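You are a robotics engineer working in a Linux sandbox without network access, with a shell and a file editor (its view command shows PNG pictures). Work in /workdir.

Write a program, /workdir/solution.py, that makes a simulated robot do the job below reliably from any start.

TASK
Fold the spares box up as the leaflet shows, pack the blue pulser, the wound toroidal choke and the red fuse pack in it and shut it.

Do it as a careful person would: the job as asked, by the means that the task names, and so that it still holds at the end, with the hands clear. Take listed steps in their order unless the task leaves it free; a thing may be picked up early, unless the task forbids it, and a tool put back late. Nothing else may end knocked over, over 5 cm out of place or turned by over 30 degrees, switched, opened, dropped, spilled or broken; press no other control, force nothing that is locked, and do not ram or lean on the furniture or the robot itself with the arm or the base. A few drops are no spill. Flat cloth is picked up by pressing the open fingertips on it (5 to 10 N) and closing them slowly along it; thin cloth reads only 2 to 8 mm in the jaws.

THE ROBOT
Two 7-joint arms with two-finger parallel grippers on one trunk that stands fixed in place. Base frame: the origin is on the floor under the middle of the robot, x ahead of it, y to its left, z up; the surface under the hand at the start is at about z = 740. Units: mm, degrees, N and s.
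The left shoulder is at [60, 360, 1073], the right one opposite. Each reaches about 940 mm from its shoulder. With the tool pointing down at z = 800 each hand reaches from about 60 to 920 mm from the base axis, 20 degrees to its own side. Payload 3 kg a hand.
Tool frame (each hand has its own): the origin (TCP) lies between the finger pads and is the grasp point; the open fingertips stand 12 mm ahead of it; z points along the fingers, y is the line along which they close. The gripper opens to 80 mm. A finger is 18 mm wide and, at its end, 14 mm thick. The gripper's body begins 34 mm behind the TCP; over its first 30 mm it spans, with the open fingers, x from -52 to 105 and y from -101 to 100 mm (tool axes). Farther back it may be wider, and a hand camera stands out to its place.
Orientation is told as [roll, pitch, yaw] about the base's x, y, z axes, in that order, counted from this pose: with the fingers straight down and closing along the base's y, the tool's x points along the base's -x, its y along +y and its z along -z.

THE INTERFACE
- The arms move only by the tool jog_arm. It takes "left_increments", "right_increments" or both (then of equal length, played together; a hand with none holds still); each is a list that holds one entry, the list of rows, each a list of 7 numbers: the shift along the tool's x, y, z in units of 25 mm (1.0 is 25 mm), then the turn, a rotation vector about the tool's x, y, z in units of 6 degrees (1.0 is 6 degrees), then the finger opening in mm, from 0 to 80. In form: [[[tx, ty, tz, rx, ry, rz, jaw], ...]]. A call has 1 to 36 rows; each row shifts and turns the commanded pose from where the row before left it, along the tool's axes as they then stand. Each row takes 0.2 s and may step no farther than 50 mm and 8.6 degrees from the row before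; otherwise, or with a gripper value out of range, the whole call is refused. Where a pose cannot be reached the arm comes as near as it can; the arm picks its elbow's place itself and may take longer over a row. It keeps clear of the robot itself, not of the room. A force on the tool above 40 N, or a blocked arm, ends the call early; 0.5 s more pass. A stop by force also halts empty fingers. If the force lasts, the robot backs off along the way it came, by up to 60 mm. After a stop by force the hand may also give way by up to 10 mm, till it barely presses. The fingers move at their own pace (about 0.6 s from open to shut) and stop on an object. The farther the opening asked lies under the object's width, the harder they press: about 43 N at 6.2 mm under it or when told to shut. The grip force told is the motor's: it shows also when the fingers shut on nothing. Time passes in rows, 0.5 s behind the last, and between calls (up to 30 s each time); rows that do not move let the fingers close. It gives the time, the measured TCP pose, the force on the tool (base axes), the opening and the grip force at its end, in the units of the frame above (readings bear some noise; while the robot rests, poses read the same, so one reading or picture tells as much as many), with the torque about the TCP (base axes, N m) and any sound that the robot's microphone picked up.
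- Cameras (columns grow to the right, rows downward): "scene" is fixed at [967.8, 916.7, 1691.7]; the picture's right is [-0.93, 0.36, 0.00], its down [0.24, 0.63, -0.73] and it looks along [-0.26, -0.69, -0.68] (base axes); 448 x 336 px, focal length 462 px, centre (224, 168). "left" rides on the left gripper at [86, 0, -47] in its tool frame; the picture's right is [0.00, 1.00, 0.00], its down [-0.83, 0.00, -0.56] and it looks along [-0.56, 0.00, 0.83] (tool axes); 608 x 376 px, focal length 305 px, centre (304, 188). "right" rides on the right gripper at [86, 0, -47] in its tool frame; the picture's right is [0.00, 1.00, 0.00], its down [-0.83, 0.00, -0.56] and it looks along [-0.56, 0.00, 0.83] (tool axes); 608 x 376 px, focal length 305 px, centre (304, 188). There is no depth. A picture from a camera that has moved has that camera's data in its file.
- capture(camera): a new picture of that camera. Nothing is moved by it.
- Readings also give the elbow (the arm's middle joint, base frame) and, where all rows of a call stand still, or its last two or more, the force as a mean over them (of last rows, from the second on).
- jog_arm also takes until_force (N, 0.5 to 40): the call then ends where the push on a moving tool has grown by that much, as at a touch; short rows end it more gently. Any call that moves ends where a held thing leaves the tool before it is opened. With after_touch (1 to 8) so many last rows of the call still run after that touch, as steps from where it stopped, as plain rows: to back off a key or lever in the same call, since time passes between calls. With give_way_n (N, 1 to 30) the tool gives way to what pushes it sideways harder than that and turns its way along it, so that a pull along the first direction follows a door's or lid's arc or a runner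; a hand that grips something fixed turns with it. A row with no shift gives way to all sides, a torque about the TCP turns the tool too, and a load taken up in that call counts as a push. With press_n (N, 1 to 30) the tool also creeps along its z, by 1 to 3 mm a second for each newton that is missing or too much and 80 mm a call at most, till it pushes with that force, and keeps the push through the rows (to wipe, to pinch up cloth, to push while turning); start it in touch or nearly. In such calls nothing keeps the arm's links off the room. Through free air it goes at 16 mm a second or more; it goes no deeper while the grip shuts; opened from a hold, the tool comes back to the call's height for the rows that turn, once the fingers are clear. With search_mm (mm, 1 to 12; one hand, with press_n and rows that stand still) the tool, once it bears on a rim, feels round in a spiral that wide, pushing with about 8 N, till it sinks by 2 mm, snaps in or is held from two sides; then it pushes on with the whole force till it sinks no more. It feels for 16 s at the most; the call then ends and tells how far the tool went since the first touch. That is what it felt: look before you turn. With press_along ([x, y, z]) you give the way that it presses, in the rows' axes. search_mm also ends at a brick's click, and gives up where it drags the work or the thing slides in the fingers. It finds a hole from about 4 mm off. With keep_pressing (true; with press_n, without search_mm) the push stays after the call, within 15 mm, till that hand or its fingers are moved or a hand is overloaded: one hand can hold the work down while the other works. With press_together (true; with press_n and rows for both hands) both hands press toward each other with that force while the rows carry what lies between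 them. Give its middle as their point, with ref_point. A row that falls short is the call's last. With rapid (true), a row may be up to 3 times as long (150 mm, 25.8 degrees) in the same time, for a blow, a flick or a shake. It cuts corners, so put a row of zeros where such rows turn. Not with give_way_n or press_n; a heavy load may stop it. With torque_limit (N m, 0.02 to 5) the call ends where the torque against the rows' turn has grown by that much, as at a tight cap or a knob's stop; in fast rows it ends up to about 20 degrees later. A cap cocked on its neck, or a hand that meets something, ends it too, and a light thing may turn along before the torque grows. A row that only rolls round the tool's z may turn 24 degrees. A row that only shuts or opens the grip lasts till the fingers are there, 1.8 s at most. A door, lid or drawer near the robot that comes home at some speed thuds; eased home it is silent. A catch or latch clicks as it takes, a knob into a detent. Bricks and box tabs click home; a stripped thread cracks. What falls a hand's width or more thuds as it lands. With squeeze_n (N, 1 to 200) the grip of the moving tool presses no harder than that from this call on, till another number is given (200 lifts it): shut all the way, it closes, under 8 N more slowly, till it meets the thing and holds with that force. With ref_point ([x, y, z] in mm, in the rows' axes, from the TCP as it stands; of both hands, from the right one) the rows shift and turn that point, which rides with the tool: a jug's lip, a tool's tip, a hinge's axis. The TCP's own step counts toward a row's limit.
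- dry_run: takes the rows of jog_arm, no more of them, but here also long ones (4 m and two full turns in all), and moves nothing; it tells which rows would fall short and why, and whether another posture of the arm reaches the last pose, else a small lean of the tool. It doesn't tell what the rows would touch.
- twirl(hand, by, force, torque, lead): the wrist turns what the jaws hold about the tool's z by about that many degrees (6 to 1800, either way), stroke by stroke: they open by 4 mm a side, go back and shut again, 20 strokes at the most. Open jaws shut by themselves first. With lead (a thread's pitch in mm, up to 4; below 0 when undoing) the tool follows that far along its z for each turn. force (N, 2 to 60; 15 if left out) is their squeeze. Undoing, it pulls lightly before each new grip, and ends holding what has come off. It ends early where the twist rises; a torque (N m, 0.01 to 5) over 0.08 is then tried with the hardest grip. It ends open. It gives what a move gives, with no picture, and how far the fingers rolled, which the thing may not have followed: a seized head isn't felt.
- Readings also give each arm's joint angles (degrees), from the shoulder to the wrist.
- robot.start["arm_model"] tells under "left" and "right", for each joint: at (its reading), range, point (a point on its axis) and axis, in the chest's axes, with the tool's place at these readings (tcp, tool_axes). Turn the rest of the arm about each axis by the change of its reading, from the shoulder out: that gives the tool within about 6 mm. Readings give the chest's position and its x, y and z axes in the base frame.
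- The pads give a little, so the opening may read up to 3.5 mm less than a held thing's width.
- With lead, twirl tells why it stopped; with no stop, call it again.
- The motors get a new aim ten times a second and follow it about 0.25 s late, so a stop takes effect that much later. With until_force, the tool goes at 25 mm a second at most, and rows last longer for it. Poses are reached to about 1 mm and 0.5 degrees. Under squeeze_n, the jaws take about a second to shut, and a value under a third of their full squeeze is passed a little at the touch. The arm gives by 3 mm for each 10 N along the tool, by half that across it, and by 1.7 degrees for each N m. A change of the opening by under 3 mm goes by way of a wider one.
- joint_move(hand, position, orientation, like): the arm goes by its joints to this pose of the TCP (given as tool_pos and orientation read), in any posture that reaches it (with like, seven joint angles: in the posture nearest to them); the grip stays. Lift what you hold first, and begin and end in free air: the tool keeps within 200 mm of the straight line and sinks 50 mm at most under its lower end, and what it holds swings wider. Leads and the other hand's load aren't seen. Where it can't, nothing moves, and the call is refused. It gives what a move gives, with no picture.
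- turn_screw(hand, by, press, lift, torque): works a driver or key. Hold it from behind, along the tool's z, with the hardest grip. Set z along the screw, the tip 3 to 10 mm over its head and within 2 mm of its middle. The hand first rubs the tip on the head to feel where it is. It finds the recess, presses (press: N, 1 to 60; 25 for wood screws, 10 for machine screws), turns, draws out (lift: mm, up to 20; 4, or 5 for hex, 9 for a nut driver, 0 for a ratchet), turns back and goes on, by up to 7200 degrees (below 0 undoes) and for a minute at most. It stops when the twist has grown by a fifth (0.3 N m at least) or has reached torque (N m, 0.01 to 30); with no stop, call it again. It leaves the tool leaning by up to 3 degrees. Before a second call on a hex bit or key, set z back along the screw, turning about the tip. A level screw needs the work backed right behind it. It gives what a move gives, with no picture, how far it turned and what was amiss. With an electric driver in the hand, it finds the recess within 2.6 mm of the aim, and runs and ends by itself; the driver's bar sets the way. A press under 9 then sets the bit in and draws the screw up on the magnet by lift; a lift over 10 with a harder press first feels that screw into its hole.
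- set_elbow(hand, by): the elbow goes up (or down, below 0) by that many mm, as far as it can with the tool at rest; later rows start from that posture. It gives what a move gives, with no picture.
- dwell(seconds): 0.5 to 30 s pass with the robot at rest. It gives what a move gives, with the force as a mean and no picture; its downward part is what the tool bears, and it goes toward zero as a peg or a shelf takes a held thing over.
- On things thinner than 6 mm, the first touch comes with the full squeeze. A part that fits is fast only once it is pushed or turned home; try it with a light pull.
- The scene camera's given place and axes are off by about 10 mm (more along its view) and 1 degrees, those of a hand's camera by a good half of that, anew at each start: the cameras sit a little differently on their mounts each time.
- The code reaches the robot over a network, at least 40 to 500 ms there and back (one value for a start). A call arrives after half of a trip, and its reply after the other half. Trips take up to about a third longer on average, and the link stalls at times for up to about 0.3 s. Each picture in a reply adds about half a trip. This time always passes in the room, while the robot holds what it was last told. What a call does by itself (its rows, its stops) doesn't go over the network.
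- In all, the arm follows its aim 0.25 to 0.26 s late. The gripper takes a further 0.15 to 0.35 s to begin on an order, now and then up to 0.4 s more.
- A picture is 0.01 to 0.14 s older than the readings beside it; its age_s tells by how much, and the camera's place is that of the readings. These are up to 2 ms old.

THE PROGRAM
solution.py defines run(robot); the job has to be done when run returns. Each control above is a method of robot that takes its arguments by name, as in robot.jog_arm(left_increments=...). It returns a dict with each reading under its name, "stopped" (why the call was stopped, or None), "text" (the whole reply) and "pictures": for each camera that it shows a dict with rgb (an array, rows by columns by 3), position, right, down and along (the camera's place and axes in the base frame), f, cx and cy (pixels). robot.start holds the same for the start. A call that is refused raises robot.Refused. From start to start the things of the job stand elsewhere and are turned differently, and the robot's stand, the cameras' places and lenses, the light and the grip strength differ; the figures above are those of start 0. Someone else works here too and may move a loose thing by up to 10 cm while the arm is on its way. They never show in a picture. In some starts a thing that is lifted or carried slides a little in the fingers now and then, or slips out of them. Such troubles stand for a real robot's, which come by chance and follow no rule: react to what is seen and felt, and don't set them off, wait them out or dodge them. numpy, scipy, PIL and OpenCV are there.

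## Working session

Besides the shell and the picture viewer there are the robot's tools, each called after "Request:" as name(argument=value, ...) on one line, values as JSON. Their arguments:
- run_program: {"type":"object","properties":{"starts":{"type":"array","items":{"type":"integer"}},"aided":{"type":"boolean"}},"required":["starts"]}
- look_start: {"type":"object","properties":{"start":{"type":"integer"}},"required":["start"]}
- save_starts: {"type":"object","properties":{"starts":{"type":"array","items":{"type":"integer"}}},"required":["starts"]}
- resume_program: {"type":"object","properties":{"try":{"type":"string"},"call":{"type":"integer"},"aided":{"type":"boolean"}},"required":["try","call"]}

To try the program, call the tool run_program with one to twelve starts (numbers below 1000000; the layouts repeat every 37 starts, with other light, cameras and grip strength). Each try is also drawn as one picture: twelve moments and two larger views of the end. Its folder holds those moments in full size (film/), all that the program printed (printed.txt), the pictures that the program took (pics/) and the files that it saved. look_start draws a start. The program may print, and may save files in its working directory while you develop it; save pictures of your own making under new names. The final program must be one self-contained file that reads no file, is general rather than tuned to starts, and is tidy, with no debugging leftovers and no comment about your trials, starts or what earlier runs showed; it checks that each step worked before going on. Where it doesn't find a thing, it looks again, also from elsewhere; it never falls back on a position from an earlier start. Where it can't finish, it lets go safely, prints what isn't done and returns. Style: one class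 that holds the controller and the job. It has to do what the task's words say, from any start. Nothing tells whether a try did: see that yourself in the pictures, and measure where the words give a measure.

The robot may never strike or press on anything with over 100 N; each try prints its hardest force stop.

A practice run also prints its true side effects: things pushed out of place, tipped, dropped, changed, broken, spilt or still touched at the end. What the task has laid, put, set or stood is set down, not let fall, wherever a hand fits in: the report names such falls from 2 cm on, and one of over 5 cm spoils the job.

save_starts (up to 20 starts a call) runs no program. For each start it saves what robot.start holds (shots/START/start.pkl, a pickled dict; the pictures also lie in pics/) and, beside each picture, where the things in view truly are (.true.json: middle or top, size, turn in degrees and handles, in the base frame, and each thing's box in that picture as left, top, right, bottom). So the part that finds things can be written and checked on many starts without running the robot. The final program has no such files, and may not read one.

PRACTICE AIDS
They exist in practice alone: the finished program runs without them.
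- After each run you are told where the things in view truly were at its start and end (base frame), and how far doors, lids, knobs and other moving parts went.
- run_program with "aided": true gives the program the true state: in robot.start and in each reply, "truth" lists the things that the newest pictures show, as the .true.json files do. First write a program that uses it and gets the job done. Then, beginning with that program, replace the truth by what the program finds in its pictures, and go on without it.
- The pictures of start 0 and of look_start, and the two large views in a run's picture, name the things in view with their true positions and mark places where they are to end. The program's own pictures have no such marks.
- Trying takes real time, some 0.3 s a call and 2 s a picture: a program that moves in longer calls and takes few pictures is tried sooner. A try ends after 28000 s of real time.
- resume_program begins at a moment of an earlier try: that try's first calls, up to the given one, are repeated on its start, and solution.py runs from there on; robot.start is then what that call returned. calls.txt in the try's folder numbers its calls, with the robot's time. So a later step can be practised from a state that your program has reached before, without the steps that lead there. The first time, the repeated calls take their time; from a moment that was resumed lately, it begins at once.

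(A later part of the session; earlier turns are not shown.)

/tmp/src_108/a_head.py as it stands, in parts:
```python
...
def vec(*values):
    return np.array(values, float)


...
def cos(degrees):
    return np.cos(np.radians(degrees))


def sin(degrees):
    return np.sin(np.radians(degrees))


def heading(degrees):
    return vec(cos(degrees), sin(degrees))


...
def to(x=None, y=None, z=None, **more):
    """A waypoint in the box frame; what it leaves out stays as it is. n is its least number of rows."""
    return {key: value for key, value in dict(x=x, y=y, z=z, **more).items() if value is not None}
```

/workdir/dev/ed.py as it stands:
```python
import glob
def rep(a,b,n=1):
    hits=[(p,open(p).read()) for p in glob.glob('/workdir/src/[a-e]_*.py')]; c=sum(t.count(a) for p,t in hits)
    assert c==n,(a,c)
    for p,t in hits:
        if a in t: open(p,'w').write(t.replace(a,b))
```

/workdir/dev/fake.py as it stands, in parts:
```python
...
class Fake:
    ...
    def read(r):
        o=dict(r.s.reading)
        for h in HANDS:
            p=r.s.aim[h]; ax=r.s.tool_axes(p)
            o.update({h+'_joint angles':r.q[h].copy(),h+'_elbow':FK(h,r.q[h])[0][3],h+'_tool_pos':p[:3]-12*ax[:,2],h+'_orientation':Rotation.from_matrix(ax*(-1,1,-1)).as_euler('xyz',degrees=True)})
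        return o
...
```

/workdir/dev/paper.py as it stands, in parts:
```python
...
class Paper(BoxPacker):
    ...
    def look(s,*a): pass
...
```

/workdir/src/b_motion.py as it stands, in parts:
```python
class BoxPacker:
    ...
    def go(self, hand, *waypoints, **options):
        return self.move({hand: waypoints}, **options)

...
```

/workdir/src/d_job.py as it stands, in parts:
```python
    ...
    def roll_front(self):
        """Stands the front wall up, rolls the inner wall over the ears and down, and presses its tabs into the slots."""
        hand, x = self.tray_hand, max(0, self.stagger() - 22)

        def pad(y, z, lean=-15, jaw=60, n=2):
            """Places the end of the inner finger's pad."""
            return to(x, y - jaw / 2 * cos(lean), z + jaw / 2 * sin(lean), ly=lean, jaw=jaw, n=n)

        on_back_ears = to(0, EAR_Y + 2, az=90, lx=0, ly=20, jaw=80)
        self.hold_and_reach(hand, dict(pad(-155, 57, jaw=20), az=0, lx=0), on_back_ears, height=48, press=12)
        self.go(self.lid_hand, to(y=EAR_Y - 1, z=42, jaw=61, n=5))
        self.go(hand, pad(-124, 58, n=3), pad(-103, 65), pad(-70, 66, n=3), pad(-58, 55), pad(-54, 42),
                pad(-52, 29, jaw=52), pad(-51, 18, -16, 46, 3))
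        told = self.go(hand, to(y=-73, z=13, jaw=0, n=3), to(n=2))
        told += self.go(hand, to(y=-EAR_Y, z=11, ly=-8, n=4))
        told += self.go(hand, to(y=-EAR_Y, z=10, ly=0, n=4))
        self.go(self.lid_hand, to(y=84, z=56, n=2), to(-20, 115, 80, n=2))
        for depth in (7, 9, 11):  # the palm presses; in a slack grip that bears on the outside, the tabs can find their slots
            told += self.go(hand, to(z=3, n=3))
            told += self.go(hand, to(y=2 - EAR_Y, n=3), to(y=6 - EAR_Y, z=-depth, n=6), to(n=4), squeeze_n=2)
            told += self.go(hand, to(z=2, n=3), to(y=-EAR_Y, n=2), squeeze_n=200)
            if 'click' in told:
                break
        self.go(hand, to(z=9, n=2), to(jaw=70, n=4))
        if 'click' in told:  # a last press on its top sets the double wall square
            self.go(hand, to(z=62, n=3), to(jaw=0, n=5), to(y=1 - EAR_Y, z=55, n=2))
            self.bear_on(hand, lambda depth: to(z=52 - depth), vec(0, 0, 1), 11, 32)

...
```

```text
truly, at the start (base frame, mm): spares box middle [608.0, 199.0, 741.0], turned -48.0 degrees; blue pulser middle [750.0, 54.0, 750.0], turned -2.0 degrees; spares box inside top [610.0, 201.0, 743.0], turned -48.0 degrees; wound toroidal choke middle [654.0, -23.0, 750.0], turned 31.0 degrees; red fuse pack middle [758.0, -168.0, 750.0], turned -35.0 degrees; spares box left side middle [538.0, 278.0, 741.0], turned to 0.0 degrees (shut 90.0, open 0.0); spares box left front ear middle [460.0, 209.0, 741.0], turned to -0.0 degrees (shut 90.0, open 0.0); spares box left back ear middle [615.0, 347.0, 741.0], turned to 0.0 degrees (shut 90.0, open 0.0); spares box front wall middle [531.0, 131.0, 741.0], turned to -0.0 degrees (shut 90.0, open 0.0); spares box back wall middle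 [685.0, 268.0, 741.0], turned to -0.0 degrees (shut 90.0, open 0.0); spares box wall top middle [511.0, 113.0, 741.0], turned to -0.0 degrees (shut 90.0, open 0.0); spares box inner wall middle [490.0, 95.0, 741.0], turned to 0.0 degrees (shut 90.0, open 0.0); spares box left lid wing middle [698.0, 406.0, 741.0], turned to 0.0 degrees (shut 90.0, open 0.0); spares box right side middle [678.0, 120.0, 741.0], turned to 0.0 degrees (shut 90.0, open 0.0); spares box lid middle [759.0, 333.0, 741.0], turned to 0.0 degrees (shut 90.0, open 0.0); spares box right front ear middle [600.0, 51.0, 741.0], turned to -0.0 degrees (shut 90.0, open 0.0)
truly, at the end (base frame, mm): spares box wall top middle [416.0, 5.0, 790.0], turned to 80.9 degrees (shut 90.0, open 0.0); spares box lid middle [476.0, 62.0, 790.0], turned to 91.6 degrees (shut 90.0, open 0.0); spares box lid flap middle [422.0, 10.0, 771.0], turned to 88.0 degrees (shut 90.0, open 0.0); spares box inner wall middle [419.0, 7.0, 767.0], turned to 98.1 degrees (shut 90.0, open 0.0); spares box front wall middle [413.0, 2.0, 766.0], turned to 89.5 degrees (shut 90.0, open 0.0); spares box right lid wing middle [525.0, 6.0, 772.0], turned to 98.5 degrees (shut 90.0, open 0.0); spares box back wall middle [529.0, 112.0, 766.0], turned to 87.8 degrees (shut 90.0, open 0.0); spares box right side middle [527.0, -2.0, 766.0], turned to 89.9 degrees (shut 90.0, open 0.0); spares box left lid wing middle [422.0, 113.0, 772.0], turned to 98.5 degrees (shut 90.0, open 0.0); spares box left side middle [414.0, 116.0, 766.0], turned to 89.1 degrees (shut 90.0, open 0.0)
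truly, parts that move: spares box left side turns from 90 (shut) to 0 (open) degrees: 0 at the start, 0 to 150.7 on the way, 89.1 at the end; spares box left front ear turns from 90 (shut) to 0 (open) degrees: -0 at the start, -43.5 to 90.7 on the way, 89.6 at the end; spares box left back ear turns from 90 (shut) to 0 (open) degrees: 0 at the start, -43.5 to 93.6 on the way, 89.4 at the end; spares box front wall turns from 90 (shut) to 0 (open) degrees: -0 at the start, -0.1 to 90.7 on the way, 89.5 at the end; spares box back wall turns from 90 (shut) to 0 (open) degrees: -0 at the start, -0.5 to 90.5 on the way, 87.8 at the end; spares box wall top turns from 90 (shut) to 0 (open) degrees: -0 at the start, -0 to 84.5 on the way, 80.9 at the end; spares box inner wall turns from 90 (shut) to 0 (open) degrees: 0 at the start, 0 to 134.5 on the way, 98.1 at the end; spares box left lid wing turns from 90 (shut) to 0 (open) degrees: 0 at the start, 0 to 172 on the way, 98.5 at the end

start 205: the program ran to its end; ended at 668 s after 312 calls; force stops 2, the hardest at 40 N; side effects: none; picture: runs/109_start205/film.png
truly, at the start (base frame, mm): spares box middle [504.0, -36.0, 741.0], turned -112.0 degrees; blue pulser middle [821.0, -183.0, 750.0], turned 78.0 degrees; spares box inside top [506.0, -37.0, 743.0], turned -112.0 degrees; wound toroidal choke middle [586.0, -227.0, 750.0], turned -120.0 degrees; red fuse pack middle [439.0, -223.0, 750.0], turned -123.0 degrees; leaflet middle [607.0, -408.0, 873.0], turned 174.0 degrees; spares box right lid wing middle [657.0, -202.0, 741.0], turned to 0.0 degrees (shut 90.0, open 0.0); spares box left front ear middle [448.0, 102.0, 741.0], turned to -0.0 degrees (shut 90.0, open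 0.0); spares box left side middle [545.0, 62.0, 741.0], turned to 0.0 degrees (shut 90.0, open 0.0); spares box front wall middle [409.0, 3.0, 741.0], turned to -0.0 degrees (shut 90.0, open 0.0); spares box right back ear middle [559.0, -173.0, 741.0], turned to 0.0 degrees (shut 90.0, open 0.0); spares box wall top middle [384.0, 14.0, 741.0], turned to -0.0 degrees (shut 90.0, open 0.0); spares box inner wall middle [359.0, 24.0, 741.0], turned to 0.0 degrees (shut 90.0, open 0.0); spares box left back ear middle [640.0, 22.0, 741.0], turned to 0.0 degrees (shut 90.0, open 0.0); spares box back wall middle [600.0, -75.0, 741.0], turned to -0.0 degrees (shut 90.0, open 0.0); spares box right front ear middle [367.0, -93.0, 741.0], turned to -0.0 degrees (shut 90.0, open 0.0)
truly, at the end (base frame, mm): spares box wall top middle [405.0, 15.0, 790.0], turned to 83.4 degrees (shut 90.0, open 0.0); spares box lid middle [480.0, -21.0, 789.0], turned to 92.2 degrees (shut 90.0, open 0.0); spares box lid flap middle [412.0, 11.0, 770.0], turned to 87.5 degrees (shut 90.0, open 0.0); spares box inner wall middle [409.0, 13.0, 767.0], turned to 95.7 degrees (shut 90.0, open 0.0); spares box front wall middle [402.0, 16.0, 766.0], turned to 89.4 degrees (shut 90.0, open 0.0); spares box back wall middle [546.0, -52.0, 766.0], turned to 87.8 degrees (shut 90.0, open 0.0); spares box left lid wing middle [509.0, 48.0, 771.0], turned to 98.8 degrees (shut 90.0, open 0.0); spares box left side middle [509.0, 56.0, 766.0], turned to 89.9 degrees (shut 90.0, open 0.0); spares box right lid wing middle [445.0, -87.0, 771.0], turned to 98.6 degrees (shut 90.0, open 0.0); spares box right side middle [439.0, -92.0, 766.0], turned to 89.2 degrees (shut 90.0, open 0.0); leaflet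 middle [607.0, -408.0, 873.0], turned 174.0 degrees
truly, parts that move: spares box right lid wing turns from 90 (shut) to 0 (open) degrees: 0 at the start, 0 to 172 on the way, 98.6 at the end; spares box left front ear turns from 90 (shut) to 0 (open) degrees: -0 at the start, -59.6 to 92 on the way, 89.6 at the end; spares box left side turns from 90 (shut) to 0 (open) degrees: 0 at the start, 0 to 155.2 on the way, 89.9 at the end; spares box front wall turns from 90 (shut) to 0 (open) degrees: -0 at the start, -0.1 to 90.7 on the way, 89.4 at the end; spares box right back ear turns from 90 (shut) to 0 (open) degrees: 0 at the start, -45.1 to 91.5 on the way, 89.4 at the end; spares box wall top turns from 90 (shut) to 0 (open) degrees: -0 at the start, -0 to 89.7 on the way, 83.4 at the end; spares box inner wall turns from 90 (shut) to 0 (open) degrees: 0 at the start, 0 to 135.5 on the way, 95.7 at the end; spares box left back ear turns from 90 (shut) to 0 (open) degrees: 0 at the start, -59.6 to 89.4 on the way, 89.4 at the end

start 206: the program ran to its end; ended at 692 s after 323 calls; force stops 0; side effects: none; picture: runs/109_start206/film.png
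truly, at the start (base frame, mm): spares box middle [513.0, 12.0, 741.0], turned -72.0 degrees; blue pulser middle [695.0, -188.0, 750.0], turned -53.0 degrees; spares box inside top [515.0, 13.0, 743.0], turned -72.0 degrees; wound toroidal choke middle [572.0, -170.0, 750.0], turned -125.0 degrees; red fuse pack middle [488.0, -209.0, 750.0], turned 124.0 degrees; leaflet middle [537.0, -390.0, 873.0], turned -171.0 degrees; spares box left side middle [480.0, 113.0, 741.0], turned to 0.0 degrees (shut 90.0, open 0.0); spares box left back ear middle [578.0, 144.0, 741.0], turned to 0.0 degrees (shut 90.0, open 0.0); spares box left front ear middle [381.0, 80.0, 741.0], turned to -0.0 degrees (shut 90.0, open 0.0); spares box back wall middle [611.0, 44.0, 741.0], turned to -0.0 degrees (shut 90.0, open 0.0); spares box left lid wing middle [678.0, 167.0, 741.0], turned to 0.0 degrees (shut 90.0, open 0.0); spares box front wall middle [415.0, -20.0, 741.0], turned to -0.0 degrees (shut 90.0, open 0.0); spares box lid middle [704.0, 75.0, 741.0], turned to -0.0 degrees (shut 90.0, open 0.0); spares box right front ear middle [446.0, -121.0, 741.0], turned to -0.0 degrees (shut 90.0, open 0.0); spares box wall top middle [389.0, -28.0, 741.0], turned to -0.0 degrees (shut 90.0, open 0.0); spares box inner wall middle [363.0, -37.0, 741.0], turned to 0.0 degrees (shut 90.0, open 0.0)
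truly, at the end (base frame, mm): spares box wall top middle [412.0, -32.0, 790.0], turned to 83.9 degrees (shut 90.0, open 0.0); spares box lid middle [490.0, -3.0, 790.0], turned to 92.1 degrees (shut 90.0, open 0.0); spares box lid flap middle [420.0, -29.0, 771.0], turned to 87.5 degrees (shut 90.0, open 0.0); spares box inner wall middle [416.0, -31.0, 767.0], turned to 95.2 degrees (shut 90.0, open 0.0); spares box front wall middle [409.0, -33.0, 766.0], turned to 89.4 degrees (shut 90.0, open 0.0); spares box back wall middle [559.0, 22.0, 766.0], turned to 87.4 degrees (shut 90.0, open 0.0); spares box right lid wing middle [513.0, -74.0, 772.0], turned to 98.5 degrees (shut 90.0, open 0.0); spares box right side middle [511.0, -82.0, 766.0], turned to 90.0 degrees (shut 90.0, open 0.0); spares box left lid wing middle [462.0, 65.0, 772.0], turned to 98.5 degrees (shut 90.0, open 0.0); spares box left side middle [455.0, 71.0, 766.0], turned to 89.2 degrees (shut 90.0, open 0.0); leaflet middle [537.0, -390.0, 873.0], turned -171.0 degrees; small toroid middle [972.0, 45.0, 757.0], turned 180.0 degrees
truly, parts that move: spares box left side turns from 90 (shut) to 0 (open) degrees: 0 at the start, 0 to 152.9 on the way, 89.2 at the end; spares box left back ear turns from 90 (shut) to 0 (open) degrees: 0 at the start, -51.7 to 93 on the way, 89.4 at the end; spares box left front ear turns from 90 (shut) to 0 (open) degrees: -0 at the start, -51.8 to 90.2 on the way, 89.6 at the end; spares box back wall turns from 90 (shut) to 0 (open) degrees: -0 at the start, -0.8 to 90.5 on the way, 87.4 at the end; spares box left lid wing turns from 90 (shut) to 0 (open) degrees: 0 at the start, -0.1 to 172 on the way, 98.5 at the end; spares box front wall turns from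 90 (shut) to 0 (open) degrees: -0 at the start, -0.2 to 90.7 on the way, 89.4 at the end; spares box lid turns from 90 (shut) to 0 (open) degrees: -0 at the start, -0.4 to 92.2 on the way, 92.1 at the end; spares box right front ear turns from 90 (shut) to 0 (open) degrees: -0 at the start, -56.1 to 90.4 on the way, 89.6 at the end
```

```bash
cd /workdir; dev/S 109
```

```text
== 109_start185
  #194 fit // q0.48 err[0.8 -1.5 0.5]
  #198 fit // q0.67 err[0.9 0.3 0.4]
  packing the wound toroidal choke: the grasp missed
  #263 pick t598 B[284. -128.9 6.5] F[0 -1 1] w34 | // stopped in row 1 (right hand): t
  packing the wound toroidal choke: a hand was stopped
  #316 fit // q0.78 err[-0.4 0. -0.3] FL63/87
  end LS88 RS89 RF90 RB89 LF90 LB90 WT86 IW94 FW90 FL87 LW99 RW99 LID92 BW88
== 109_start186
  end LS90 RS91 RF90 RB90 LF90 LB90 WT82 IW97 FW90 FL90 LW99 RW99 LID90 BW90
== 109_start188
  #85 part // pack True [-2.7 -6.4 -3.2] least0.86
  #104 roll_front t264 B[5. -68.3 6.9] F[1 0 1] w9 | box=[-1 8]0t0 IW=111 // stopped in row 2 (right hand): t
  #196 fit // q0.67 err[1.8 -0.5 -0.2]
  #259 fit // q0.24 err[75.1 -22.3 10.2] LS102/90 RS78/90
  #328 travel t713 B[159.8 15.7 82.3] F[-1 1 0] w0 | // stopped in row 2 (right hand): the held thing left the tool
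  packing the wound toroidal choke: a hand was stopped
  #352 part // pulser True [-3.6 -6.4 -1.3] least0.86
  #394 fit // q0.77 err[0.4 1.2 -0.4] FL71/87
  end LS91 RS89 RF90 RB89 LF90 LB90 WT86 IW93 FW89 FL87 LW99 RW99 LID93 BW87
== 109_start189
  #299 fit // q0.82 err[0. -1.1 0.6] RW108/98
  #317 fit // q0.75 err[-0. -0.4 -0.4] RW109/98 FL67/89
  end LS88 RS91 RF90 RB89 LF90 LB90 WT84 IW95 FW89 FL90 LW98 RW98 LID90 BW87
== 109_start194
  Not done: reaching the blue pulser, and all that follows it.
  end LS89 RS90 RF90 RB85 LF90 LB85 WT84 IW96 FW89 FL66 LW99 RW99 LID1 BW28
== 109_start202
  #7 part // pulser False [-933. -293. 18.] () least0.6
  #92 part // pack True [-0. -7.5 -1.6] least0.86
  #99 part // pack True [-0.3 -6.3 -2.2] least0.86
  #156 lift_edge t365 A[-119.9 226. 22.5] F[-3 1 0] w30 | box=[-2 3]-0t2 LW=30 // stopped in row 2 (left hand): th
  #178 part // pulser False [-933. -293. 18.] () least0.5
  #210 part // pulser True [-4.1 -7.2 -11.2] least0.86
  end LS89 RS90 RF90 RB89 LF90 LB90 WT85 IW94 FW89 FL86 LW99 RW98 BW88 LID94
== 109_start203
  #190 travel t479 B[129.7 114.9 88.5] F[0 0 1] w0 | // stopped in row 9 (right hand): the held thing left the tool
  packing the blue pulser: a hand was stopped
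  #262 fit // q0.78 err[-0.5 0.9 -0.3] FL79/88
  end LS88 RS90 RF90 RB89 LF90 LB90 WT81 IW98 FW89 FL88 LW99 RW99 LID92 BW88
== 109_start204
  #107 part // pack True [-6.2 -3.8 0.6] least0.86
  #303 shut_lid t708 A[-26.6 132.6 148.4] F[0 0 0] w40 B[28.7 -85.6 102. ] F[0 1 0] w0 | BW=87 // right hand out of reach, : row 9 (row 9: the arm would meet the other arm; short by 6.0 mm and 1.0 degrees)
  left q[31. 26. 12. 108. -1. 53. -148.] e[233. 238. 1323.] right q[28. 19. 38. 137. 141. -29. -70.] e[180. -240. 1353.]
  #304 shut_lid t710 A[-24.2 128.3 150. ] F[1 1 0] w40 B[25. -87.3 100.5] F[0 0 0] w0 | // right hand out of reach, : row 6 (row 6: the arm would meet the other arm; short by 8.0 mm and 2.0 degrees)
  left q[31. 26. 12. 109. -2. 53. -147.] e[230. 239. 1324.] right q[28. 19. 38. 137. 140. -28. -69.] e[179. -237. 1349.]
  #305 shut_lid t712 A[-27.6 127.9 150.8] F[0 1 0] w40 B[26.8 -85.2 101.1] F[0 -1 0] w0 | // right hand out of reach, : row 6 (row 6: the arm would meet the other arm; short by 7.0 mm and 2.0 degrees)
  left q[30. 25. 13. 109. -2. 53. -148.] e[229. 240. 1323.] right q[28. 18. 38. 137. 140. -28. -69.] e[179. -240. 1354.]
  shutting the lid: a hand could not reach its place
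  #308 rise t720 A[-28. 127.8 183.4] F[-1 -1 0] w70 B[27.3 -85.7 146.8] F[0 0 0] w70 | // right hand out of reach, : row 2 (row 2: the arm would meet the other arm; short by 8.0 mm and 0.0 degrees)
  left q[-22. 74. 88. 103. -67. 88. -111.] e[374. 395. 1158.] right q[28. 12. 35. 134. 156. -33. -87.] e[153. -257. 1369.]
  #309 rise t722 A[-28.4 130.4 181.7] F[0 0 0] w70 B[25.3 -85.3 146.4] F[0 1 0] w70 | // right hand out of reach, : row 6 (row 6: the arm would meet the other arm; short by 7.0 mm and 0.0 degrees)
  left q[-22. 74. 88. 103. -68. 88. -111.] e[372. 397. 1155.] right q[27. 12. 36. 134. 155. -33. -86.] e[154. -257. 1369.]
  #310 rise t724 A[-28.1 128.7 185.7] F[0 0 0] w70 B[28. -85.5 149.1] F[0 1 -1] w70 | // right hand out of reach, : row 6 (row 6: the arm would meet the other arm; short by 6.0 mm and 0.0 degrees)
  left q[-22. 74. 89. 103. -67. 88. -111.] e[373. 398. 1156.] right q[25. 12. 38. 135. 155. -33. -86.] e[153. -259. 1368.]
  #311 rise t726 A[-38.2 107.9 196.9] F[0 0 -1] w70 B[48. -96. 167.] F[0 0 1] w70 | RB=89 // right hand out of reach, : row 5 (row 5: joint 5, 6 at its end (1 is at the shoulder); short by 6.0 mm and 0.0 degrees)
  left q[-25. 79. 94. 107. -71. 93. -108.] e[375. 416. 1136.] right q[21. 5. 40. 138. 162. -33. -93.] e[126. -278. 1383.]
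  Not done: a hand could not reach its place, and all that follows it.
  end LS90 RS90 RF90 RB89 LF90 LB90 WT84 IW95 FW89 FL89 LW99 RW99 LID91 BW87
== 109_start205
  #62 part // pack True [-9.7 -3.2 -0. ] least0.86
  #70 part // pack True [-8.4 -2.7 2.1] least0.86
  #86 part // pack True [-7.1 -3.5 0.9] least0.86
  #96 part // pack True [-8.9 -3.1 -0.5] least0.86
  #103 part // pack True [-9.7 -3.1 2.1] least0.86
  #123 part // pack True [-9.5 -3.3 5.4] least0.86
  #271 travel t604 A[-221.2 -17.2 260.2] F[0 0 0] w50 | // the right forearm leant on something, up to 47 N // stopped in row 3 (right hand): the arm was blocked (forearm on something outside)
  left q[12. -30. -22. 148. -12. 60. -24.] e[-21. 409. 1387.] right q[45. -28. -18. 153. -15. 63. -18.] e[20. -434. 1389.]
  packing the red fuse pack: a hand was stopped
  #277 fit // q0.84 err[-2. -2.5 0.4]
  #296 part // choke True [-0.3 0.4 31. ] least0.86
  end LS89 RS89 RF90 RB89 LF90 LB90 WT84 IW95 FW89 FL88 LW99 RW99 LID92 BW88
== 109_start206
  end LS90 RS90 RF90 RB89 LF90 LB90 WT84 IW95 FW89 FL88 LW99 RW99 LID92 BW88
== 109_start210
  #7 part // pack True [-5.7 -1.4 31.3] least0.6
  #123 roll_front t324 B[15.7 -68.7 4.8] F[-1 -1 4] w25 | box=[-1 15]-0t0 FW=60 WT=7 // stopped in row 10 (right hand):
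  #124 roll_front t326 B[15.5 -68.1 4.9] F[0 2 5] w25 A[-19.7 115.6 80.2] F[0 1 0] w60 | IW=112 // stopped in row 6 (right hand): t
  #125 roll_front t328 B[15.5 -67.7 4.5] F[1 -1 7] w25 A[-19.8 115.2 79.3] F[1 0 0] w60 | // stopped in row 6 (right hand): t
  locking the inner wall: a hand was stopped
  #147 roll_front t375 B[15.7 -67.7 4.9] F[0 -2 5] w9 | box=[0 8]0t1 // stopped in row 2 (right hand): the held thing left the tool
  #215 fit // q0.80 err[0.3 -0.8 0.7] BW26/-0
  end LS89 RS90 RF90 RB90 LF90 LB90 WT83 IW96 FW90 BW88 FL89 LW99 RW99 LID91
== 109_start212
  #120 roll_front t339 B[21.3 -77.1 34.8] F[-1 -1 5] w52 | box=[0 0]-0t0 RF=89 FW=76 WT=8 IW=115 // stopped in row 17 (right hand):
  #121 roll_front t341 B[20.6 -78. 32.3] F[-1 -2 0] w60 A[0. 72. 47.6] F[0 0 4] w61 | box=[0 -4]-0t0 LB=85 RB=86 FW=54 WT=4 IW=80 // stopped in row 6 (right hand): t
  #148 roll_front t399 B[21.4 -78.4 38.5] F[0 -1 5] w52 | box=[3 0]0t0 LF=89 FW=72 WT=8 IW=113 // stopped in row 17 (right hand):
  #149 roll_front t400 B[20.9 -79. 39.6] F[1 -1 8] w46 A[-0.3 73.3 46.8] F[-1 0 3] w62 | box=[3 -2]0t0 RB=85 FW=70 // stopped in row 5 (right hand): t
  #196 fit // q0.75 err[2.1 2.1 0.6]
  end LS89 RS90 RF90 RB90 LF90 LB90 WT85 IW94 FW90 BW90 FL88 LW100 RW99 LID92
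```

```bash
cd /workdir && dev/G 109_start210 108 152 | grep -v " part " | cut -c1-200; echo; dev/G 109_start212 108 156 | grep -v " part " | cut -c1-200; echo;  dev/G 109_start206 100 118 | grep -v " part " | cut -c1-200
```

```text
#108 joint_move right [76. 14. -36. 157. -18. -2. -40.]
#109 hold_and_reach t293 B[18. -165.1 53.8] F[0 0 1] w20 A[1. 80.1 52.] F[1 0 10] w78 | LB=83 RB=82
#110 roll_front t295 A[0.4 76.9 46.5] F[-1 1 7] w59 | LS=90 RS=90 LB=88 RB=86
#111 roll_front t299 B[17.7 -73.6 13.3] F[-1 -3 5] w46 | box=[0 -6]-0t0 LF=88 RF=88 LB=80 RB=78 FW=58 WT=5 IW=101
#112 roll_front t301 B[17.7 -73.3 12.] F[0 -3 0] w24 | box=[1 9]-0t2 LB=104 RB=102 FW=47 WT=3 IW=111 BW=2
#113 roll_front t303 B[17.2 -76.4 9.9] F[0 1 1] w24 | box=[0 8]-0t2 FW=50 WT=5 IW=114
#114 roll_front t305 B[16.9 -76.4 9.6] F[0 0 -1] w24 | box=[0 8]-1t1 FW=58
#115 roll_front t306 A[-18.7 115.3 81.6] F[0 1 0] w60 | LB=86 RB=85
#116 roll_front t308 B[16.8 -75.9 5.6] F[-1 -4 10] w24 | box=[0 9]-0t0 BW=0
#117 roll_front t311 B[15.9 -69.3 4.] F[3 -10 30] w25 | box=[-1 15]-0t0
#118 roll_front t313 B[17.2 -73.4 4.] F[0 2 7] w24 | box=[0 11]-0t0
#119 roll_front t314 B[16.8 -74.8 4.2] F[0 1 4] w24 | box=[0 10]-0t0
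#120 roll_front t318 B[16.3 -70.1 3.9] F[4 -13 35] w24 | box=[-1 14]-0t0
#121 roll_front t319 B[16.6 -74.1 3.8] F[0 2 7] w24 | box=[0 10]-0t0
#122 roll_front t321 B[16.6 -74.4 3.8] F[0 0 4] w24 | 
#123 roll_front t324 B[15.7 -68.7 4.8] F[-1 -1 4] w25 | box=[-1 15]-0t0 FW=60 WT=7 // stopped in row 10 (right hand): 
#124 roll_front t326 B[15.5 -68.1 4.9] F[0 2 5] w25 A[-19.7 115.6 80.2] F[0 1 0] w60 | IW=112 // stopped in row 6 (right hand): t
#125 roll_front t328 B[15.5 -67.7 4.5] F[1 -1 7] w25 A[-19.8 115.2 79.3] F[1 0 0] w60 | // stopped in row 6 (right hand): t
locking the inner wall: a hand was stopped
#126 let_go t330 A[-19.9 115.1 79.4] F[1 -1 0] w70 | 
#127 let_go t332 B[15.5 -67.6 4.5] F[1 -1 5] w70 | 
#128 rise t334 A[-19.2 114.7 128.7] F[0 0 0] w70 B[17.7 -69.6 129.2] F[0 0 0] w70 | LS=87 LF=85 RF=85 FW=43 WT=1 IW=64
#130 fit q0.84 err[-0.2 -0.2 -0.2] 
#131 station t340 A[-0.4 77.7 129.1] F[0 1 0] w79 B[18.1 -165.7 129.6] F[0 1 0] w20 | box=[0 0]0t0
#132 hold_and_reach t341 B[17.1 -165. 68.9] F[-1 -1 0] w20 A[0.6 76.1 70.9] F[-1 -1 1] w79 | 
#133 joint_move right [70. 15. -32. 155. -21. -0. -39.]
#134 hold_and_reach t346 B[17.2 -165.4 53.5] F[1 0 0] w20 A[0.8 78.8 49.2] F[-1 1 8] w79 | LS=89 LB=84 RB=83
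#135 bear_on t348 A[1. 79.3 48.9] F[-1 0 9] w78 | 
#136 roll_front t350 A[0.2 76.2 46.] F[0 1 7] w60 | box=[1 1]0t0 LS=92 RS=92 LF=88 RF=88 LB=89 RB=88 FW=41
#137 roll_front t354 B[16.7 -73.4 12.6] F[-1 1 2] w47 | box=[2 1]0t0 LF=90 RF=90 FW=90 WT=9 IW=137
#138 roll_front t357 B[18.1 -74.3 10.8] F[1 -2 -4] w18 | box=[2 -3]0t0 LB=83 RB=84 WT=33 IW=132
#139 roll_front t358 B[17.7 -76.7 9.9] F[1 -3 0] w12 | WT=47 IW=127
#140 roll_front t360 B[16.9 -76.7 9.1] F[0 -4 1] w9 | box=[1 -1]0t0 LB=87 RB=87 WT=56 IW=123
#141 roll_front t362 A[-20.1 114.2 79.8] F[-1 0 1] w61 | box=[1 0]0t0 RB=85 WT=58
#142 roll_front t363 B[16.8 -75.8 8.9] F[3 -7 17] w9 | IW=121
#143 roll_front t366 B[15.4 -69.2 6.5] F[3 -13 35] w13 | box=[0 4]0t0 LS=89 WT=69 IW=108
#144 roll_front t369 B[16. -72.4 6.9] F[-2 3 10] w9 | box=[0 3]0t1 IW=110
#145 roll_front t370 B[16.2 -73. 7.] F[-2 1 7] w9 | 
#146 roll_front t374 B[15.8 -67.8 4.7] F[3 -9 35] w13 | box=[0 5]1t0 RS=90 WT=88 IW=92 // heard: click, click
#147 roll_front t375 B[15.7 -67.7 4.9] F[0 -2 5] w9 | box=[0 8]0t1 // stopped in row 2 (right hand): the held thing left the tool; the commanded pose is now the measured 
#148 roll_front t377 B[16.7 -72.9 4.7] F[0 2 9] w9 A[-19.6 114.5 79.5] F[0 0 1] w61 | box=[1 3]0t0
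#149 roll_front t380 B[16.4 -75.4 7.8] F[0 -1 0] w70 | box=[2 0]0t0 WT=86
#150 roll_front t384 B[17.2 -75.1 54.5] F[0 0 1] w0 | 
#151 bear_on t386 B[16.9 -72.8 51.1] F[4 -6 23] w0 | WT=88
#152 bear_on t388 B[16.8 -72.7 51.] F[4 -6 30] w0 | 

#108 hold_and_reach t305 B[18.8 -134.8 21.5] F[0 -1 0] w60 A[-46. 112. 5.8] F[-6 2 30] w50 |
#109 raise_front t312 B[19.9 -114.7 109.8] F[1 0 0] w70 | box=[1 2]-1t0 FW=41 IW=46
#110 rise t314 A[-47.7 112. 126.5] F[-1 0 0] w50 B[19.7 -115.5 129.2] F[0 -1 1] w70 |
#112 fit q0.82 err[1.1 -0. 0.3] 
#113 joint_move left [41. -0. -14. 158. -60. 8. 80.]
#114 station t325 A[-2.6 76. 127.1] F[0 0 0] w80 B[23.5 -165.1 129.5] F[0 -1 0] w20 | box=[0 1]-0t0
#115 joint_move left [70. 7. -36. 151. -38. 8. 66.]
#116 hold_and_reach t328 B[23.1 -164.8 69.8] F[0 0 1] w20 A[-0.8 76.9 68.4] F[0 0 0] w80 |
#117 joint_move left [76. 21. -35. 151. -4. -4. 42.]
#118 hold_and_reach t332 B[22.2 -164.3 54.6] F[1 0 -1] w20 A[1.8 76.4 52.] F[0 2 20] w78 | LS=84
#119 roll_front t335 A[0.1 73.5 46.5] F[-2 1 14] w60 | LS=92 RS=91 LF=88 RF=87 LB=90 RB=90
#120 roll_front t339 B[21.3 -77.1 34.8] F[-1 -1 5] w52 | box=[0 0]-0t0 RF=89 FW=76 WT=8 IW=115 // stopped in row 17 (right hand): 
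#121 roll_front t341 B[20.6 -78. 32.3] F[-1 -2 0] w60 A[0. 72. 47.6] F[0 0 4] w61 | box=[0 -4]-0t0 LB=85 RB=86 FW=54 WT=4 IW=80 // stopped in row 6 (right hand): t
#122 roll_front t343 B[23.1 -73.2 13.9] F[-1 0 2] w46 A[-0.1 74.1 46.4] F[-3 0 15] w61 | box=[0 -3]-0t0 LB=82 RB=82 FW=58 WT=7 IW=98
#123 roll_front t345 B[23.9 -75. 13.5] F[0 -5 0] w27 | box=[1 6]-0t2 LB=99 RB=99 FW=46 WT=3 IW=111 BW=2
#124 roll_front t347 B[23.7 -74.6 11.6] F[2 0 -1] w27 | box=[1 6]-0t1 FW=54 WT=5
#125 roll_front t349 B[23.3 -75.7 11.1] F[3 0 0] w27 | box=[0 6]1t2 FW=59
#126 roll_front t351 A[-19.7 115.7 79.2] F[-1 0 0] w61 | box=[-1 6]1t1 LS=88 RS=89 LF=86 RF=87 LB=84 RB=84
#127 roll_front t352 B[22.5 -76.3 6.6] F[2 1 6] w27 | box=[0 6]1t0 BW=0
#128 roll_front t355 B[22.2 -74.8 4.4] F[3 -6 17] w28 | box=[-1 7]-0t0 LS=90 LF=88 WT=8
#129 roll_front t357 B[22.1 -74.9 4.4] F[-1 2 5] w27 | 
#130 roll_front t359 B[22.4 -75.3 4.4] F[-1 1 3] w27 | IW=113
#131 roll_front t362 B[22.9 -74. 4.2] F[7 -3 22] w27 | box=[0 8]-0t0
#132 roll_front t364 B[22.3 -74.4 4.2] F[-1 1 5] w27 | box=[-1 8]-0t0
#133 roll_front t365 B[22.7 -74.9 4.2] F[0 0 3] w27 | box=[0 8]-0t0
#134 roll_front t369 B[22.8 -73.9 4.3] F[4 -5 25] w27 | 
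#135 roll_front t371 B[23.2 -74.4 4.3] F[0 1 4] w27 | 
#136 roll_front t373 B[23.5 -75.2 9.6] F[0 -1 1] w70 | box=[0 8]1t0 LS=86 LF=85 FW=56 IW=108
#137 rise t375 A[-18.6 114.6 128.4] F[-1 -1 0] w61 B[24. -74.1 127.] F[0 0 0] w70 | box=[0 9]1t0 RF=85 FW=42 WT=3 IW=60
#139 fit q0.85 err[1.4 -0.2 -0.4] 
#140 joint_move left [88. 1. -55. 156. -52. 10. 78.]
#141 station t384 A[1.9 77.9 128.1] F[0 0 0] w80 B[24. -163.6 130.8] F[-1 0 0] w20 | box=[0 1]0t0
#142 joint_move left [81. 7. -45. 152. -37. 8. 68.]
#143 hold_and_reach t386 B[22.9 -163.1 72.4] F[-1 0 0] w20 A[1.1 78.4 69.6] F[0 1 1] w80 |
#144 joint_move left [81. 21. -38. 152. -4. -4. 44.]
#145 hold_and_reach t390 B[23.6 -163.4 55.4] F[0 0 0] w20 A[1.3 78. 49.1] F[0 0 9] w79 | LS=89
#146 bear_on t392 A[2.1 77.6 48.7] F[-3 3 16] w78 | LF=87
#147 roll_front t395 A[-0.1 75.1 45.6] F[-3 2 13] w61 | box=[3 1]0t0 LS=92 RS=92 RF=88 LB=90 RB=89
#148 roll_front t399 B[21.4 -78.4 38.5] F[0 -1 5] w52 | box=[3 0]0t0 LF=89 FW=72 WT=8 IW=113 // stopped in row 17 (right hand): 
#149 roll_front t400 B[20.9 -79. 39.6] F[1 -1 8] w46 A[-0.3 73.3 46.8] F[-1 0 3] w62 | box=[3 -2]0t0 RB=85 FW=70 // stopped in row 5 (right hand): t
#150 roll_front t403 B[22.8 -73.4 10.7] F[1 -2 2] w46 A[-0.1 73.9 45.8] F[-3 -1 14] w62 | LB=88 FW=54 IW=103
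#151 roll_front t405 B[24.3 -74.6 9.9] F[1 -6 -1] w27 | box=[4 5]0t1 LB=100 RB=94 FW=49 WT=4 IW=110
#152 roll_front t406 B[23.5 -74.8 7.4] F[4 1 0] w27 | box=[3 5]0t0 FW=56 WT=6
#153 roll_front t408 B[23. -74.8 8.] F[0 -1 0] w27 | box=[3 4]0t0 FW=63
#154 roll_front t410 A[-20.1 116. 78.3] F[0 0 0] w62 | box=[3 5]0t0 LS=87 RS=89 LF=87 LB=84 RB=84
#155 roll_front t411 B[22.7 -76.6 5.7] F[2 2 10] w27 | box=[3 4]0t1 IW=112
#156 roll_front t415 B[21.8 -75.4 4.4] F[2 -5 22] w27 | box=[2 6]0t1 LS=90 FW=61 WT=8

#100 roll_front t264 A[0.1 77.2 46.4] F[0 3 10] w60 | LS=88 RS=90 RF=86 LB=87 RB=88
#101 roll_front t268 B[16.6 -72.8 12.8] F[2 2 1] w46 | box=[-1 -1]-0t0 LF=90 RF=90 FW=89 WT=9 IW=134
#102 roll_front t270 B[16.4 -73.9 11.] F[2 -3 0] w16 | box=[-1 -2]-0t0 LS=90 LB=85 RB=86 FW=91 WT=40 IW=129
#103 roll_front t272 B[16.4 -75.2 11.] F[0 -1 0] w11 | box=[-1 -1]-0t1 LB=88 RB=88 WT=58 IW=121
#104 roll_front t273 B[15.4 -76. 10.2] F[0 -4 0] w9 | box=[-2 0]-0t0 WT=60
#105 roll_front t274 A[-18.4 114.3 79.6] F[0 0 1] w61 | box=[-1 0]-0t0 LB=86 RB=86 IW=119
#106 roll_front t276 B[15.9 -75.3 9.5] F[2 -3 14] w9 | box=[-2 1]-0t0
#107 roll_front t279 B[14.2 -67.4 5.6] F[0 -5 25] w12 | box=[-4 7]1t0 WT=82 IW=99 // heard: click, click
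#108 roll_front t281 B[15.7 -74. 5.4] F[0 2 8] w9 | box=[-1 2]-0t1
#109 roll_front t283 B[16.6 -75.6 9.4] F[1 0 1] w70 | box=[0 -1]-0t0
#110 roll_front t287 B[16. -75.2 56.1] F[0 0 0] w0 | 
#111 bear_on t289 B[15.9 -73.7 51.3] F[3 -6 22] w0 | WT=84 IW=97
#112 bear_on t291 B[15.9 -73.4 51.] F[3 -8 26] w0 | WT=88 IW=93
#113 bear_on t293 B[15.9 -73.2 50.9] F[4 -10 34] w0 | WT=90 IW=91
#114 rise t294 A[-19.5 115.3 129.1] F[-1 0 0] w61 B[16.6 -72.9 132.3] F[0 1 0] w0 | FW=89 WT=88
#116 fit q0.81 err[-0.7 -0.6 -0.1] 
#117 station t300 A[-102.8 130.2 129.5] F[0 0 -1] w50 B[0.2 -74.7 130.7] F[-1 -1 -1] w50 | box=[0 1]0t0
#118 slide_tray t307 B[0.3 -197.1 22.6] F[0 0 0] w50 | box=[-1 -121]0t0 WT=86 IW=93
```

```bash
cd /workdir && dev/G 109_start210 100 108 | grep -v " part " | cut -c1-160; cat dev/mk; cat > /tmp/e.py <<'EOF'
exec(open('/workdir/dev/ed.py').read())
rep('''        def pad(y, z, lean=-15, jaw=60, n=2):
            """Places the end of the inner finger's pad."""
            return to(x, y - jaw / 2 * cos(lean), z + jaw / 2 * sin(lean), ly=lean, jaw=jaw, n=n)
''','''        def pad(y, z, n=2):
            """Places the end of the inner finger's pad. The outer finger keeps the front wall from falling back."""
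            return to(x, *vec(y, z) - 17 * heading(16), ly=-16, jaw=34, n=n)
''')
rep("dict(pad(-155, 57, jaw=20), az=0, lx=0)","dict(pad(-153, 57), az=0, lx=0)")
rep('''pad(-58, 55), pad(-54, 42),
                pad(-52, 29, jaw=52), pad(-51, 18, -16, 46, 3))''','''pad(-58, 55), pad(-54, 42), pad(-52, 29), pad(-51, 18, n=3))''')
EOF
python3 /tmp/e.py; dev/mk 's.roll_front()' Logged 109_start212 112
```

```text
#100 hold_and_reach t269 B[14.7 -135.3 22.4] F[0 0 0] w60 A[-38.8 115. 5.7] F[-5 -8 20] w50 | 
#101 raise_front t277 B[15.1 -115.5 108.9] F[-1 0 0] w70 | box=[1 6]0t0 FW=40 IW=50
#102 rise t279 A[-40. 115.3 130.7] F[-1 0 1] w50 B[15.7 -115.2 129.5] F[0 1 0] w70 | box=[0 5]0t0
#104 fit q0.84 err[-0.6 0.1 0.1] 
#105 station t285 A[-0.2 78.3 129.4] F[-1 0 0] w80 B[16.9 -164.4 128.8] F[0 0 1] w20 | box=[0 1]-0t0
#106 joint_move right [57. -1. -21. 157. -35. 12. -30.]
#107 hold_and_reach t288 B[17.7 -164.8 69.5] F[-1 0 0] w20 A[0.4 76.9 70.5] F[0 -1 0] w80 | 
#108 joint_move right [76. 14. -36. 157. -18. -2. -40.]
#!/bin/bash
# mk 'python statements' [class] [run call]
cd /workdir; cat src/[a-d]_*.py dev/aid.py > solution.py
python3 - "$@" >> solution.py <<'P'
import sys,glob,pickle
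a=sys.argv[1:]; cls=a[1] if len(a)>1 else 'Aided'
print(f"def run(robot):\n    s = {cls}(robot)")
if len(a)>2:
    f=sorted(glob.glob(f'/workdir/runs/{a[2]}*/records.pkl'),key=len)[0]
    R=[pickle.loads(r) for r in pickle.load(open(f,'rb'))]; r=[r for r in R if r['n']<=int(a[3])][-1]
    print(f"    r = pickle.loads({pickle.dumps(r)!r}); s.__dict__.update(r['state']); s.robot.T = {{**r['T'], **s.robot.T}}; s.robot.n = {a[3]}; s.angle.setdefault('floor', 0.)")
print("    try:\n        "+a[0]+"\n    except Exception: print(traceback.format_exc()[-600:])")
P
```

Request:
resume_program(try="109_start212", call=112, aided=true)

```text
start 212: the program ran to its end; ended at 370 s after 24 calls; force stops 2, the hardest at 47 N; side effects: kitbox inner is still touched; picture: runs/110_start212/film.png
truly, at the start (base frame, mm): spares box middle [665.0, 42.0, 741.0], turned 84.0 degrees; blue pulser middle [840.0, -138.0, 750.0], turned -149.0 degrees; spares box inside top [663.0, 42.0, 743.0], turned 84.0 degrees; wound toroidal choke middle [603.0, -203.0, 750.0], turned 163.0 degrees; red fuse pack middle [482.0, -178.0, 750.0], turned 94.0 degrees; spares box right back ear middle [574.0, 158.0, 741.0], turned to 0.0 degrees (shut 90.0, open 0.0); leaflet middle [721.0, -375.0, 873.0], turned 177.0 degrees; spares box right lid wing middle [472.0, 159.0, 741.0], turned to 0.0 degrees (shut 90.0, open 0.0); spares box right side middle [676.0, 147.0, 741.0], turned to -0.0 degrees (shut 90.0, open 0.0); spares box left back ear middle [551.0, -52.0, 741.0], turned to 0.0 degrees (shut 90.0, open 0.0); spares box back wall middle [562.0, 53.0, 741.0], turned to -0.0 degrees (shut 90.0, open 0.0); spares box lid middle [465.0, 64.0, 741.0],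 turned to -0.0 degrees (shut 90.0, open 0.0); spares box left lid wing middle [451.0, -30.0, 741.0], turned to 0.0 degrees (shut 90.0, open 0.0); spares box left side middle [653.0, -63.0, 741.0], turned to -0.0 degrees (shut 90.0, open 0.0); spares box right front ear middle [781.0, 135.0, 741.0], turned to -0.0 degrees (shut 90.0, open 0.0); spares box lid flap middle [372.0, 74.0, 741.0], turned to 0.0 degrees (shut 90.0, open 0.0)
truly, at the end (base frame, mm): spares box middle [508.0, 63.0, 741.0], turned 85.0 degrees; blue pulser middle [840.0, -138.0, 750.0], turned -149.0 degrees; spares box inside top [507.0, 63.0, 743.0], turned 85.0 degrees; wound toroidal choke middle [603.0, -203.0, 750.0], turned 163.0 degrees; red fuse pack middle [482.0, -178.0, 750.0], turned 94.0 degrees; spares box front wall middle [601.0, 54.0, 762.0], turned to 55.9 degrees (shut 90.0, open 0.0); spares box left front ear middle [580.0, 3.0, 766.0], turned to 86.6 degrees (shut 90.0, open 0.0); spares box inner wall middle [594.0, 55.0, 791.0], turned to 108.1 degrees (shut 90.0, open 0.0); spares box wall top middle [615.0, 52.0, 784.0], turned to 7.7 degrees (shut 90.0, open 0.0); spares box right front ear middle [591.0, 109.0, 767.0], turned to 85.3 degrees (shut 90.0, open 0.0); spares box right back ear middle [436.0, 126.0, 767.0], turned to 83.9 degrees (shut 90.0, open 0.0); spares box back wall middle [406.0, 73.0, 742.0], turned to 0.1 degrees (shut 90.0, open 0.0); spares box left side middle [501.0, -19.0, 766.0], turned to 88.5 degrees (shut 90.0, open 0.0); spares box left back ear middle [425.0, 15.0, 766.0], turned to 84.2 degrees (shut 90.0, open 0.0); spares box lid middle [308.0, 82.0, 742.0], turned to -0.1 degrees (shut 90.0, open 0.0); spares box right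 side middle [516.0, 145.0, 766.0], turned to 86.5 degrees (shut 90.0, open 0.0)
truly, parts that move: spares box right back ear turns from 90 (shut) to 0 (open) degrees: 0 at the start, -46.1 to 103.6 on the way, 83.9 at the end; spares box right lid wing turns from 90 (shut) to 0 (open) degrees: 0 at the start, -1.3 to 0 on the way, -0.7 at the end; spares box right side turns from 90 (shut) to 0 (open) degrees: -0 at the start, -0.1 to 151.4 on the way, 86.5 at the end; spares box left back ear turns from 90 (shut) to 0 (open) degrees: 0 at the start, -61.1 to 105.5 on the way, 84.2 at the end; spares box back wall turns from 90 (shut) to 0 (open) degrees: -0 at the start, -0.2 to 1.4 on the way, 0.1 at the end; spares box lid turns from 90 (shut) to 0 (open) degrees: -0 at the start, -0.2 to 0.8 on the way, -0.1 at the end; spares box left lid wing turns from 90 (shut) to 0 (open) degrees: 0 at the start, 0 to 0.1 on the way, 0.1 at the end; spares box left side turns from 90 (shut) to 0 (open) degrees: -0 at the start, -0 to 155.6 on the way, 88.5 at the end
```

```bash
cd /workdir && dev/G 110 0 40 | cut -c1-200
```

```text
(no output)
```

```bash
cd /workdir && dev/G 110 113 140 | cut -c1-200; grep -h "stopped" runs/110*/log.txt | cut -c1-400
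```

```text
#113 joint_move left [45. -0. -18. 157. -60. 8. 81.]
#114 station t322 A[-2.1 76.3 127.4] F[1 1 0] w80 B[23.7 -169.7 129.9] F[0 -1 0] w34 | box=[0 1]-0t0 LS=79 RS=79 LF=85 RF=85 LB=84 RB=84 FW=41 WT=2 IW=46
#115 joint_move left [73. 7. -38. 151. -38. 8. 67.]
#116 hold_and_reach t325 B[23.4 -169.4 70.] F[1 -1 0] w34 A[0.2 77. 68.] F[0 0 0] w80 |
#117 joint_move left [78. 21. -36. 151. -3. -5. 42.]
#118 hold_and_reach t329 B[22.3 -168.6 52.4] F[1 0 1] w34 A[2.5 76.4 52.2] F[-3 1 20] w78 | LS=84
#119 roll_front t331 A[0.9 74. 46.3] F[-4 3 16] w60 | LS=92 RS=91 LF=88 RF=88 LB=87 RB=89
#120 roll_front t336 B[21.4 -72.9 38.3] F[1 -2 8] w40 | box=[0 0]-0t0 LB=89 FW=75 WT=8 IW=115 // stopped in row 17 (right hand): 
#121 roll_front t338 B[20.8 -72.7 36.4] F[1 -2 2] w50 A[0.2 73.4 48.1] F[-1 0 5] w61 | box=[0 -2]-0t0 LB=84 RB=85 IW=112 // stopped in row 6 (right hand): t
#122 roll_front t340 B[22.3 -69.9 16.9] F[-1 -6 5] w36 A[1.1 73.7 46.3] F[-3 1 15] w61 | box=[1 -1]-0t0 FW=68 WT=3 IW=90
#123 roll_front t342 B[23.3 -73.4 12.2] F[0 -3 0] w27 | box=[2 10]-0t1 LB=104 RB=106 FW=45 IW=110
#124 roll_front t344 B[23.3 -73.7 11.7] F[-2 3 0] w27 | FW=50 WT=6
#125 roll_front t346 B[23. -75.6 10.8] F[0 0 0] w27 | FW=55 IW=112
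#126 roll_front t347 A[-18.9 115.6 78.7] F[0 0 0] w61 | box=[2 9]-0t1 LS=88 RS=88 LF=86 LB=84 RB=84
#127 roll_front t349 B[23. -76.2 7.4] F[2 -1 7] w27 | box=[2 9]-0t0
#128 roll_front t352 B[22.5 -72.9 4.5] F[4 -3 20] w27 | box=[1 11]-0t0 LS=90 RS=90 LF=89 FW=57 WT=8 IW=114
#129 roll_front t354 B[21.3 -74.2 4.6] F[0 2 6] w27 | box=[1 10]-0t0 RF=90
#130 roll_front t356 B[22.2 -75.9 4.7] F[1 2 5] w27 | box=[1 8]-0t0
#131 roll_front t359 B[22.4 -73.6 4.3] F[5 -2 26] w27 | box=[2 10]-0t0
#132 roll_front t361 B[22.3 -74.6 4.5] F[0 2 5] w27 | box=[1 9]-0t0 LF=91
#133 roll_front t362 B[22.4 -74.6 4.5] F[-1 1 3] w27 | 
#134 roll_front t366 B[22.7 -73. 4.3] F[6 0 28] w27 | box=[2 10]-0t0 FW=59
#135 roll_front t368 B[22.2 -74.2 4.1] F[-1 3 5] w27 | box=[2 8]1t0
#136 roll_front t370 B[23.1 -74.4 9.5] F[0 -1 2] w70 | box=[2 9]1t0 LS=86 RS=88 LF=85 RF=87 FW=56 IW=108
#120 roll_front t336 B[ 21.4 -72.9  38.3] F[ 1 -2  8] w40 | box=[0 0]-0t0 LB=89 FW=75 WT=8 IW=115 // stopped in row 17 (right hand): 
#121 roll_front t338 B[ 20.8 -72.7  36.4] F[ 1 -2  2] w50 A[ 0.2 73.4 48.1] F[-1  0  5] w61 | box=[ 0 -2]-0t0 LB=84 RB=85 IW=112 // stopped in row 6 (right hand): t
```

```bash
cd /workdir && cat > /tmp/x.py <<'EOF'
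hand=s.tray_hand
def pad(y,z,n=2): return to(22, *vec(y, z) - 17 * heading(16), ly=-16, jaw=34, n=n)
for p in ((-124,58),(-113,61),(-103,65),(-92,65),(-81,66),(-70,66),(-64,60),(-58,55),(-56,48),(-54,42)):
    s.go(hand,pad(*p),resumes=0)
s.look(s.lid_hand); s.look('scene')
EOF
dev/X /tmp/x.py Logged 110 119
```

```text
(no output)
```

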